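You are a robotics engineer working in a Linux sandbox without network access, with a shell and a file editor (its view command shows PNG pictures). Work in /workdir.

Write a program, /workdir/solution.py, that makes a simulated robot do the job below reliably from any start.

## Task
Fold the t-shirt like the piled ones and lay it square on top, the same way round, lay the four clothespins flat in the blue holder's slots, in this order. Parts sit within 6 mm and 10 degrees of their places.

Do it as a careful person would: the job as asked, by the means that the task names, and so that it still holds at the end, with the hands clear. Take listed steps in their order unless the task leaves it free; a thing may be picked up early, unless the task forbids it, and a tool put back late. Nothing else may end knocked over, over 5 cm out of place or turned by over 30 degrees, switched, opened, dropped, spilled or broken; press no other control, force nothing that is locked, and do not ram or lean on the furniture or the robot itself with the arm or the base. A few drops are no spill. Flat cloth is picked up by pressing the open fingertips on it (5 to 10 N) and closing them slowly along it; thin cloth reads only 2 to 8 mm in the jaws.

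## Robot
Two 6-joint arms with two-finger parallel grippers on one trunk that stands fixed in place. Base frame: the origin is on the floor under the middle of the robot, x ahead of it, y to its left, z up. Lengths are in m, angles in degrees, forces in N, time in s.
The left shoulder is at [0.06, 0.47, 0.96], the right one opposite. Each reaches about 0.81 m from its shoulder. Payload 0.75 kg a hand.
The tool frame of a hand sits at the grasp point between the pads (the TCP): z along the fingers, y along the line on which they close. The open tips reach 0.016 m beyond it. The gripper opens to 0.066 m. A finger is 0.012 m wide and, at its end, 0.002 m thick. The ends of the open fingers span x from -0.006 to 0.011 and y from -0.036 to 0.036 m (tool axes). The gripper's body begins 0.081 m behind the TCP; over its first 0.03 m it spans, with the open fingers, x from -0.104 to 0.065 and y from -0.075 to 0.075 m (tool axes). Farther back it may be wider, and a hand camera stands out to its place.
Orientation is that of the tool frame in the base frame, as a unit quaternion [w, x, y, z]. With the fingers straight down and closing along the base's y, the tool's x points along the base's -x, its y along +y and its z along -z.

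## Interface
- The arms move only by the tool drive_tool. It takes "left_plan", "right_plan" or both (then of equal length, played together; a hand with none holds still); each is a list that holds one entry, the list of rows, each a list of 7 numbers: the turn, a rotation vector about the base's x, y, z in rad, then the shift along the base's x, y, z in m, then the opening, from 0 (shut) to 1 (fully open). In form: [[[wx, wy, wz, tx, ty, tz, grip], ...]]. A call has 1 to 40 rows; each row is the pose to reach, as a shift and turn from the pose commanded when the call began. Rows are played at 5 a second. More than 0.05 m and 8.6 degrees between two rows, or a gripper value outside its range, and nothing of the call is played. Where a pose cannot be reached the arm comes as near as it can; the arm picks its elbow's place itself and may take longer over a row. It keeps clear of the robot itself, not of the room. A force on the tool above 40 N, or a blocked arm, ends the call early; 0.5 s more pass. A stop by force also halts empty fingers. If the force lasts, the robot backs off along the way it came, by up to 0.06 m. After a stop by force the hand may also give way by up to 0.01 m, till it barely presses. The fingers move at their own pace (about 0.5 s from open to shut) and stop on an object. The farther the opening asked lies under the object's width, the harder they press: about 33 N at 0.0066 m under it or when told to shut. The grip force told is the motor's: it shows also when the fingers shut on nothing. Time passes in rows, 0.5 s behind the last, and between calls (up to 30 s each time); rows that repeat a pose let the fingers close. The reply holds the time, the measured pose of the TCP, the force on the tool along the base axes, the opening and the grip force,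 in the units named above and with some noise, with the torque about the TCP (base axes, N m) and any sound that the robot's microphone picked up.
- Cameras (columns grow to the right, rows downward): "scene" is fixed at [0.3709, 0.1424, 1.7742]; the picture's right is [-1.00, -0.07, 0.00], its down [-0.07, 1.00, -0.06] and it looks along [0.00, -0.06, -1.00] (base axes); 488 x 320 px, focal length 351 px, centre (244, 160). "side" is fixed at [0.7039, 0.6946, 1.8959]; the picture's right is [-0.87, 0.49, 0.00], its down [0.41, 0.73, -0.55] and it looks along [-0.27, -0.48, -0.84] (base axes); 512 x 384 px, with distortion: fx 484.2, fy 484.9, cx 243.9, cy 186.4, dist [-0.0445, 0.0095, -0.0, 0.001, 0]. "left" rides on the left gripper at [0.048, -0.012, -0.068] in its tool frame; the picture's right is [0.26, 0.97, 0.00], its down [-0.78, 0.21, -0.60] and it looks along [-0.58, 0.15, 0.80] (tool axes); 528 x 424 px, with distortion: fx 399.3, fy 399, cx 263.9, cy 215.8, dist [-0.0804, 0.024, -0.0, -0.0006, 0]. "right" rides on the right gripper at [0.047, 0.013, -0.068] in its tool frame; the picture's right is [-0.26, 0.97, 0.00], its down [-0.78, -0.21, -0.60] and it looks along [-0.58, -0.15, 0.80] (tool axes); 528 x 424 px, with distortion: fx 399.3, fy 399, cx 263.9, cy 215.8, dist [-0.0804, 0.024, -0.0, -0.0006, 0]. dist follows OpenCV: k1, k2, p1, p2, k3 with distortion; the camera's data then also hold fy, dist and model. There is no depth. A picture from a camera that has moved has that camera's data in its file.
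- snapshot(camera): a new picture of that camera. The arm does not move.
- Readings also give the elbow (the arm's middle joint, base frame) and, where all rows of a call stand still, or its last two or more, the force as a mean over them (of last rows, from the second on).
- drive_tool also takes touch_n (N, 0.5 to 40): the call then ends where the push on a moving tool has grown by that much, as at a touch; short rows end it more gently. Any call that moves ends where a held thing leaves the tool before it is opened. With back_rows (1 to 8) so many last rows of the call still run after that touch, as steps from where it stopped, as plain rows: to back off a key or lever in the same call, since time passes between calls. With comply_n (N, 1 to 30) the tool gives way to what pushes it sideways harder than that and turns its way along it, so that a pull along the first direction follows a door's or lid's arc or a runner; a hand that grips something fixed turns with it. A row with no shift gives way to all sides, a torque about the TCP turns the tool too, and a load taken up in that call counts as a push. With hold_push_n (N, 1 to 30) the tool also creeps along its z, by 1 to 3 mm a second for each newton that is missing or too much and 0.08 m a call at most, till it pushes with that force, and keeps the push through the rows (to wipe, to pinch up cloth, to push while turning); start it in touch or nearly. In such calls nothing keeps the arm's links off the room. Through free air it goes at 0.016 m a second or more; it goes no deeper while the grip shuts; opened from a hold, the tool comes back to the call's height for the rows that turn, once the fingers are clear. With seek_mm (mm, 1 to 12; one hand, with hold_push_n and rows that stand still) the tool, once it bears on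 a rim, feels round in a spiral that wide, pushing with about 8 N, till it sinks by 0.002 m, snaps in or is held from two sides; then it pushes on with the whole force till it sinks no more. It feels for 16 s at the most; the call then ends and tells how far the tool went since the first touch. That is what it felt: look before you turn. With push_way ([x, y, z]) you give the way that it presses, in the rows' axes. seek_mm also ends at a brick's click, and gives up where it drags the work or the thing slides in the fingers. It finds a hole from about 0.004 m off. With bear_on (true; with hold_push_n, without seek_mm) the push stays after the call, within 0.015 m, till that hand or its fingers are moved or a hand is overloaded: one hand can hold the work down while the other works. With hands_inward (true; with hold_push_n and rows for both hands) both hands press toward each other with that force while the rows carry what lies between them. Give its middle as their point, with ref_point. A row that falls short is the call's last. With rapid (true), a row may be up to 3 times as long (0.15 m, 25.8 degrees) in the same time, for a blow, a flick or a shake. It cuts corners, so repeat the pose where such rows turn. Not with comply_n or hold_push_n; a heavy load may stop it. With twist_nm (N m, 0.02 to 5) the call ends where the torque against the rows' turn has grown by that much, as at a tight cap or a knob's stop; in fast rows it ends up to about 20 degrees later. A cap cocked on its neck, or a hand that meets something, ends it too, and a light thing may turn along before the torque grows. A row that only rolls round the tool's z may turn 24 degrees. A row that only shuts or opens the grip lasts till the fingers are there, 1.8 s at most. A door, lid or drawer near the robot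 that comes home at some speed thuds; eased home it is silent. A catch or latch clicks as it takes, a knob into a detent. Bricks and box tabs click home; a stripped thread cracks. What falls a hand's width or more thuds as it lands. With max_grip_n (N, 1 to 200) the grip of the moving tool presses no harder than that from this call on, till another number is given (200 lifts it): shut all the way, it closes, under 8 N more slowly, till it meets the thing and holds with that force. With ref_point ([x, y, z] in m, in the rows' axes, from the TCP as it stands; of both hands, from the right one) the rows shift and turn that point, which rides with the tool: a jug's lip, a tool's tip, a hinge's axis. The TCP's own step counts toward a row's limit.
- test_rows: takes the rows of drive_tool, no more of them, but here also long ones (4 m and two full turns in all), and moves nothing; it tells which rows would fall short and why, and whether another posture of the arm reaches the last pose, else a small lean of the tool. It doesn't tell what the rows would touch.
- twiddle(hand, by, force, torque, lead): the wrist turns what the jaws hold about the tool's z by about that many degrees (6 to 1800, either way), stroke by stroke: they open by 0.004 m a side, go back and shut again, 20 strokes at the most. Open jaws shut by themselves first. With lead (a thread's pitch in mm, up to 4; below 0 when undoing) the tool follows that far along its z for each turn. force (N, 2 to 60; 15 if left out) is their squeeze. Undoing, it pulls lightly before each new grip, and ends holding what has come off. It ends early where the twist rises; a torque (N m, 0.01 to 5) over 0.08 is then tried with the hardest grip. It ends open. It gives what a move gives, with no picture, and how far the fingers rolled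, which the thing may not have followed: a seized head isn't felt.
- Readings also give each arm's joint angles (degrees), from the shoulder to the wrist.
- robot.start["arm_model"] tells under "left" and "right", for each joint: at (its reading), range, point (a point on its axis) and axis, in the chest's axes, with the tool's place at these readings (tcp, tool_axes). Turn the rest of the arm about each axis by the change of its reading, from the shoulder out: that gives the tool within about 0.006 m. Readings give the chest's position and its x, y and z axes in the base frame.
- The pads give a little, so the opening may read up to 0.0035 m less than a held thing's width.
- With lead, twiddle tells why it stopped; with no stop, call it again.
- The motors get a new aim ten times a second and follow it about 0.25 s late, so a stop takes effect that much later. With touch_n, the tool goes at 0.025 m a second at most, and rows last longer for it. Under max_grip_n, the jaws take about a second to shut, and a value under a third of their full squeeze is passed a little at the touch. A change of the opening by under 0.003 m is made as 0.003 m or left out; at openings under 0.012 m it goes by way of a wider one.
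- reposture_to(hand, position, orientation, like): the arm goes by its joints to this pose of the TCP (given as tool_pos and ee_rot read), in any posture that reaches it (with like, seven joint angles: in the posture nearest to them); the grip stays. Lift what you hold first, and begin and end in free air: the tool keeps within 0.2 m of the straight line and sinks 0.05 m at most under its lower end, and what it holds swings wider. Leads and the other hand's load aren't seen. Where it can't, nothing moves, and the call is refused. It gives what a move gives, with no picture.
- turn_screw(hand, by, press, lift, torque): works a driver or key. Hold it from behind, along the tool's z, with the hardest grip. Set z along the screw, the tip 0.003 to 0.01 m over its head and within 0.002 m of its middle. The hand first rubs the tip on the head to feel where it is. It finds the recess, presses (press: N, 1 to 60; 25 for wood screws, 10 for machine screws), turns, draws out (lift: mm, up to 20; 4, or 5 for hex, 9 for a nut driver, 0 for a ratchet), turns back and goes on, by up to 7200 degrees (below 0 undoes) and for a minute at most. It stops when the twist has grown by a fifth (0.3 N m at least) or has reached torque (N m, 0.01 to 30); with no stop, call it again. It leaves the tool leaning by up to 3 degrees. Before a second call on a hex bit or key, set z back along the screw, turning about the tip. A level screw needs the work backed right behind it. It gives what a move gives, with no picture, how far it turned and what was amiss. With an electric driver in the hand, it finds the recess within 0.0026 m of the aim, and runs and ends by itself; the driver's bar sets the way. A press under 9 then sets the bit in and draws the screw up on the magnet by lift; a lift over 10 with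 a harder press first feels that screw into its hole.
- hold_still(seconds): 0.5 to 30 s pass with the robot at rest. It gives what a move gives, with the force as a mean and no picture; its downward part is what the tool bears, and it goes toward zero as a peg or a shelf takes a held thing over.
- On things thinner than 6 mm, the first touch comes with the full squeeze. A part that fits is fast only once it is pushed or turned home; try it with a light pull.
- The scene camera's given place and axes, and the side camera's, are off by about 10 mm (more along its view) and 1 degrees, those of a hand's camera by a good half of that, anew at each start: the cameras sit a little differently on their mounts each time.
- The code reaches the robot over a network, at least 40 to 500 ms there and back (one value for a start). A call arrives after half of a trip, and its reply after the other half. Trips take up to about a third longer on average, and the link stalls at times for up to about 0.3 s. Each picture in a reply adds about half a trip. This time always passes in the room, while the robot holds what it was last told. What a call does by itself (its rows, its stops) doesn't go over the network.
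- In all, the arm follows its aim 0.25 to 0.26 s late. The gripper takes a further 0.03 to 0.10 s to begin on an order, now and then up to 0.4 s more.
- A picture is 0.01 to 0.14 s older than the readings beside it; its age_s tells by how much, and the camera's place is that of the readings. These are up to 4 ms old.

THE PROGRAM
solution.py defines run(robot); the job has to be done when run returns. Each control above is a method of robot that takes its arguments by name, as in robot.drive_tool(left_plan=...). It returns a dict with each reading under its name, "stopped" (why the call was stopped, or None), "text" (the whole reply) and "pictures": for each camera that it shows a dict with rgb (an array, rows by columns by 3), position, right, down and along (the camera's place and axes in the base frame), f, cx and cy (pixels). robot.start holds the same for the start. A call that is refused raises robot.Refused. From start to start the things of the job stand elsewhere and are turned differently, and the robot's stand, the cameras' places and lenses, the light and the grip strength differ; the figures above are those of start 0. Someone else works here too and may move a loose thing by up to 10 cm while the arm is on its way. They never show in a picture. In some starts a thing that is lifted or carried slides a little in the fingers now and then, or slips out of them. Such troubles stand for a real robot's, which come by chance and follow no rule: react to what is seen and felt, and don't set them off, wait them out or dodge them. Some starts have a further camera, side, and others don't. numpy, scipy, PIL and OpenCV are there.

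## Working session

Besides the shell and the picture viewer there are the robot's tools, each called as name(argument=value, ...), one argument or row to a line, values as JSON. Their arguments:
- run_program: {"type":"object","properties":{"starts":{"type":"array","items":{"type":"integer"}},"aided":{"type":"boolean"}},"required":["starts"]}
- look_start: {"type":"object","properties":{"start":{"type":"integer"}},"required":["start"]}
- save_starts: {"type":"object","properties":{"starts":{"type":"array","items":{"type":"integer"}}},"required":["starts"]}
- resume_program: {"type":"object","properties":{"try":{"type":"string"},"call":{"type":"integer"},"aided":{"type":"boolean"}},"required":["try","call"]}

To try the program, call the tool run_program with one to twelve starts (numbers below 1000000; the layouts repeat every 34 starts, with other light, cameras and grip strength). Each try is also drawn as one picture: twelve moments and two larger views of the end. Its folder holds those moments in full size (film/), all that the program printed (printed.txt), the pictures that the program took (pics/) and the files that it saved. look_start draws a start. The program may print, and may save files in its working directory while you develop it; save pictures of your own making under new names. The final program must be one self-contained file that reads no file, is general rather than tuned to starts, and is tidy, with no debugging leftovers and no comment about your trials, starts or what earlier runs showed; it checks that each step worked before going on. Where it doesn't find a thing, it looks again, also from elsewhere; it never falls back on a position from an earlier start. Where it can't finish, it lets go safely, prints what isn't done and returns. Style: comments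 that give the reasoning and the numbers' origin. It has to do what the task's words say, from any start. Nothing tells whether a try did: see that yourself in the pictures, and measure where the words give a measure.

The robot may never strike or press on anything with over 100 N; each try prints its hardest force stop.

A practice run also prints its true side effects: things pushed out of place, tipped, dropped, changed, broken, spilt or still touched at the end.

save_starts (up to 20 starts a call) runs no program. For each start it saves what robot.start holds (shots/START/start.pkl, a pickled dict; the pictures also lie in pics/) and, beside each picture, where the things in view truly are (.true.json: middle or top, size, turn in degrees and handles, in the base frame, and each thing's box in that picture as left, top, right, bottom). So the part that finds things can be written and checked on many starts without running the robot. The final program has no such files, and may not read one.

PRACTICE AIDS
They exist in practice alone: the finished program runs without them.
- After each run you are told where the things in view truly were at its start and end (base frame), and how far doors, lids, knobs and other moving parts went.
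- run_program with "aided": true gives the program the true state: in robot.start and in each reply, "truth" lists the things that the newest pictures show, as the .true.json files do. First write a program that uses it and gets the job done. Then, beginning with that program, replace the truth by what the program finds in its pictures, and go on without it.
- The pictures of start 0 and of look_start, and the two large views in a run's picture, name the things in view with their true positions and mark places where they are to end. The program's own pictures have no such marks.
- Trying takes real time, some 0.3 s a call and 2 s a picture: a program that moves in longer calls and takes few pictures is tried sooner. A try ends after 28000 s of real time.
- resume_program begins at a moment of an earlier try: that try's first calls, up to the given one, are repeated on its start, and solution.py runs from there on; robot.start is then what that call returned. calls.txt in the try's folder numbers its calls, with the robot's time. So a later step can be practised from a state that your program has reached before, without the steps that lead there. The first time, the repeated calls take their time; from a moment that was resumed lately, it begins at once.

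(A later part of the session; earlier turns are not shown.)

```bash
cd /workdir && cp -r dev old/dev034; cat ev.py; grep -h "length\|beyond" runs/031_*/log.txt | tr '\n' ' '
```

```text
"""ev.py run tag starts: true corners of the laid shirt in the true pile's frame, and the extent of the orange in the picture"""
exec(open('off.py').read())
run,tag=sys.argv[1:3]; rows=[]
for s in sys.argv[3:]:
    f=f'runs/{run}_start{s}/{tag}.pkl'
    if not os.path.exists(f): print(s,'none'); continue
    D=pickle.load(open(f,'rb')); p=Picture(D['pic']); p.truth=D['truth'] or []
    sh=things(p,'orange t-shirt')[0]; pl=sorted(things(p,'folded orange t-shirt'),key=lambda t:-t['centre'][2])
    if not pl: print(s,'no pile'); continue
    F=Frame(*pl[0]['centre'][:2],wrap(pl[0]['yaw']+90))
    c=np.array([F.local(np.array(q)) for q in sh['corners']])*1000
    near=c[np.argsort(c[:,0])[:2]]; far=c[np.argsort(c[:,0])[2:]]
    near=near[np.argsort(-near[:,1])]; far=far[np.argsort(-far[:,1])]
    rim=F.local(p.on_plane(p.rim('cloth'),TABLE+0.052))*1000; rim=rim[(abs(rim)<170).all(1)]
    neck=F.local(np.array(sh['neck']))*1000; hem=np.mean([F.local(np.array(q))[0] for q in sh['own_corners'][:2]])*1000
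    row=[*near.ravel(),*far.ravel(),*neck,hem,rim[:,0].max(),rim[:,1].max(),rim[:,1].min(),(sh['top_z']-TABLE)*1000]; rows.append(row)
    fmt='near L(%4.0f %4.0f) R(%4.0f %4.0f) far L(%4.0f %4.0f) R(%4.0f %4.0f) neck(%4.0f %4.0f) hem %4.0f | seen far %4.0f left %4.0f right %4.0f | top %3.0f'
    print('%6s'%s,fmt%tuple(row),'len %3.0f'%(rim[:,0].max()-near[:,0].mean()))
print('  mean',fmt%tuple(np.mean(rows,0))); print('    sd',fmt%tuple(np.std(rows,0)))
   length 220    beyond 0    length 221    beyond 0    length 220    beyond 0    length 224    beyond 0    length 220    beyond 0    length 220    beyond 0    length 222    beyond 0    length 228    beyond 0    length 222    beyond 0    length 225    beyond 0    length 221    beyond 0    length 221    beyond 0 
```

```bash
cd /workdir && cat runs/032_start6/log.txt | cut -c1-200 | grep -v "  pic" | head -150
```

```text
{'kind': (0.066, 14, 0.018, 0.04)}
== C
  fit (1.8, -1.5, 1.8) [449. 522.] 1.54 [0.478 0.226] -3.2
== S
   SHORT right 0.083 [ 0.203 -0.001  1.034]  ['rightan: row 17 (row 17: joint 5 at its end (1 is at the shoulder); short by 0.013 m and 1.0 degrees)']
  fit (1.7, -2.9, 1.0) [221. 183.] 0.91 [ 0.604 -0.251] 11.0
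== K
pick [ 0.41  -0.046] (1.5, 0) 0.0137
== L
  edge 0.0
pinch True t=138.5 l tip=[ 5.7 -0.8  5.5] z=[ 0.   -0.1  -0.99] q=[ 11.  14. 144.  13.  22.  -4.] F=[1.2 2.4 7.9] gap=0.0025 
>> Lcorner [(-9, -156, 2), (8, 47, 18), (301, 235, 2), (336, -246, 2), (426, 6, 2)] 0.94 26
  fit (-18.9, -23.9, 16.2) [449. 522.] 0.2 [0.53 0.44] 13.6
  edge 0.5
pinch True t=166.7 l tip=[10.6  1.   6.6] z=[ 0.09 -0.08 -0.99] q=[ 3. 40. 91.  3. 46. 47.] F=[ 2.  -0.1  1.9] gap=0.0023 
>> Lcuff [(-9, -157, 2), (8, 44, 17), (329, -50, 12), (339, -244, 2), (421, 8, 2)] 0.79 26
== D
  fit (-11.7, 0.5, 0.2) [449. 354.] 1.19 [0.473 0.175] -2.5
== R
  edge -3.5
pinch True t=219.1 l tip=[ 4.  -0.7  5.1] z=[ 0.01  0.1  -1.  ] q=[63. 36. 98. -8. 52. 66.] F=[ 0.5 -2.5  8.7] gap=0.0027 
>> Rcorner [(13, -43, 18), (14, 27, 17), (341, -55, 13), (320, -238, 2), (433, 1, 2)] 0.69 25
  fit (-1.3, 14.7, -9.8) [449. 522.] 0.23 [0.518 0.045] -12.3
  edge 1.0
pinch True t=246.8 l tip=[ 6.8 -1.2  6.4] z=[ 0.25 -0.1  -0.96] q=[ 46.  62.  47. -11.  58.   7.] F=[-2.7  2.5  6.1] gap=0.002 
>> Rcuff [(16, -38, 15), (14, 28, 17), (338, -60, 11), (323, 47, 19), (428, -7, 2)] 0.55 27
== W
   SHORT left 0.02 [0.649 0.157 0.84 ]  []
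  fit (-1.8, -7.1, 3.2) [449. 192.] 0.92 [0.558 0.148] 3.2
  fit (10.5, -0.6, -0.7) [449. 199.] 0.37 [0.344 0.135] 2.6
  fit (-1.7, -2.6, -1.5) [449. 185.] 0.6 [0.765 0.157] 1.7
== H
  edge -1.5
  edge 0.5
pinch True t=315.6 l tip=[13.9 -3.2  8.7] z=[ 0.17 -0.57 -0.8 ] q=[  29.   27.  132.  101.   28. -153.] F=[-2.8  2.7 10.8] gap=0.0056 
pinch True t=315.6 r tip=[12.6  3.2  5.3] z=[ 0.12  0.58 -0.8 ] q=[ 55.  48.  82.  44.  22. -75.] F=[-3.3 -3.8  6.6] gap=0.0029 
>> Htop [(17, -33, 263), (16, 48, 244), (173, -47, 9), (149, 59, 18), (259, 16, 2)] 0.35 267
top t=320.4 l tip=[  0.1  79.6 245.6] z=[ 0.03 -0.57 -0.82] q=[ 30. -11. 121.  32.  57. -71.] F=[ 0.2 -0.2 -3.1] gap=0.0036 
top t=320.4 r tip=[  1.2 -80.  247.2] z=[-0.02  0.58 -0.82] q=[ 56.  26.  71.  25.  57. -50.] F=[3.8 6.2 0.4] gap=0.0029 
  fit (-5.6, 15.0, 5.6) [449. 192.] 0.37 [0.569 0.162] 8.6
>> Hdown [(235, -73, 38), (231, 54, 32), (173, -53, 5), (160, 54, 16), (264, 2, 2)] 0.29 52
down t=327.9 l tip=[205.8  78.9  33.6] z=[ 0.09 -0.57 -0.82] q=[  17.   38.   97.   48.   43. -102.] F=[-3.2  1.3  2.3] gap=0.0036 
down t=327.9 r tip=[204.3 -81.6  34.5] z=[ 0.27  0.68 -0.68] q=[ 44.  64.  50.  41.  29. -81.] F=[1.  0.8 0.4] gap=0.0029 
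   SHORT left 0.078 [0.543 0.238 0.843]  ["rightan: row 7 (row 7: the arm can't take that pose from this posture; short by 0.01 m and 5.0 degrees)"]
   SHORT right 0.077 [0.569 0.077 0.842]  ["rightan: row 7 (row 7: the arm can't take that pose from this posture; short by 0.01 m and 5.0 degrees)"]
   SHORT right 0.027 [ 0.32 -0.49  1.02]  []
== T
  fit (0.7, 4.9, -1.6) [222. 204.] 0.69 [0.467 0.151] 7.0
  fit (-1.8, -4.7, 3.7) [230. 201.] 0.63 [0.459 0.159] 170.7
== M
  fit (-0.8, 1.3, 0.1) [221. 183.] 0.87 [ 0.603 -0.249] 11.1
   SHORT right 0.021 [ 0.524 -0.145  0.777]  []
   SHORT right 0.038 [ 0.542 -0.156  0.84 ]  []
  fit (8.3, -7.0, -0.3) [221. 183.] 0.94 [ 0.532 -0.15 ] 10.8
== Y
  fit (4.0, -0.1, -0.1) [449. 196.] 0.31 [0.357 0.176] 170.6
   length 219
  edge -5.0
  edge -2.0
pinch True t=432.5 l tip=[69.2 -0.4 13.4] z=[ 0.16 -0.6  -0.79] q=[  19.   33.  117.   75.   34. -143.] F=[-5.   0.1 10.4] gap=0.0085 
pinch True t=432.5 r tip=[61.5  7.4 10. ] z=[ 0.33  0.53 -0.78] q=[ 58.  57.  65.   0.  21. -21.] F=[-3.9 -3.9  6.6] gap=0.0075 
   skew 3
>> Yhung [(-186, 78, 274), (-175, -62, 279), (-188, 51, 212), (-153, -47, 194), (-185, -1, 253)] 0.08 289
hung t=442.0 l tip=[-178.7   68.2  256. ] z=[ 0.14 -0.54 -0.83] q=[ 63.  39.  47.   5.  62. -13.] F=[ 4.  -8.6 -1. ] gap=0.0079 
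hung t=442.0 r tip=[-169.2  -82.4  258.9] z=[-0.14  0.55 -0.82] q=[  14.    4.  101.   37.   79. -102.] F=[-0.7  4.8  1.5] gap=0.0073 
>> Ylaid [(-4, 88, 92), (10, -51, 94), (-18, 58, 62), (-28, -40, 46), (1, 9, 71)] 0.21 108
laid t=449.5 l tip=[ 5.3 76.6 76.5] z=[ 0.26 -0.61 -0.75] q=[ 47.  61.  43.  20.  40. -39.] F=[ 1.6 -4.2  2.1] gap=0.0081 
laid t=449.5 r tip=[ 17.2 -72.   74.8] z=[-0.14  0.55 -0.82] q=[  14.   52.   59.   38.   75. -106.] F=[-9.   1.   1.2] gap=0.0074 
   SHORT left 0.023 [0.32 0.49 1.02]  []
== E
>> E [(63, 83, 61), (70, -39, 52), (-13, 61, 63), (-25, -38, 47), (68, 15, 47)] 0.29 75
  centre (-33.0, 8.5) pile (-54.9, 111.1, -0.0) believed (3.2, 1.9, -0.2) lower [(13.1, 9.7, -3.0)]
== B
   beyond 0
   SHORT right 0.026 [ 0.616 -0.258  0.79 ]  []
   SHORT right 0.043 [ 0.612 -0.232  0.84 ]  []
== F
>> F [(64, 82, 61), (71, -40, 51), (-10, 58, 62), (-23, -40, 47), (69, 12, 47)] 0.29 76
  centre (-31.2, 7.5) pile (-3.6, -1.8, -1.0) believed (3.6, 1.9, 0.8) lower [(12.9, 9.9, -2.0)]
== P
holder (-0.3, 0.2, 0.2) 4 [] true []
pick [ 0.272 -0.178] (2.6, 0) 0.0138
holder (0.4, -0.9, 0.3) 3 [] true [(-1.6, -45.3, 0.0, 14, 0)]
pick [ 0.344 -0.157] (2.6, 0) 0.0137
holder (0.7, -0.3, 0.1) 2 [] true [(-1.4, -46.3, 0.0, 14, 0), (0.2, -15.3, 0.0, 14, 0)]
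pick [ 0.271 -0.118] (1.2, 0) 0.0138
holder (0.6, -0.2, 0.3) 1 [] true [(-1.4, -46.3, 0.0, 14, 0), (0.2, 13.3, 0.0, 14, 0), (0.2, -15.3, 0.0, 14, 0)]
pick [ 0.298 -0.043] (-0.6, 0) 0.0137
holder (0.9, -0.5, 0.1) 0 [] true [(-0.8, 46.9, 0.0, 14, 0), (-1.4, -46.3, 0.0, 14, 0), (0.2, 13.3, 0.0, 14, 0), (0.2, -15.3, 0.0, 14, 0)]
```

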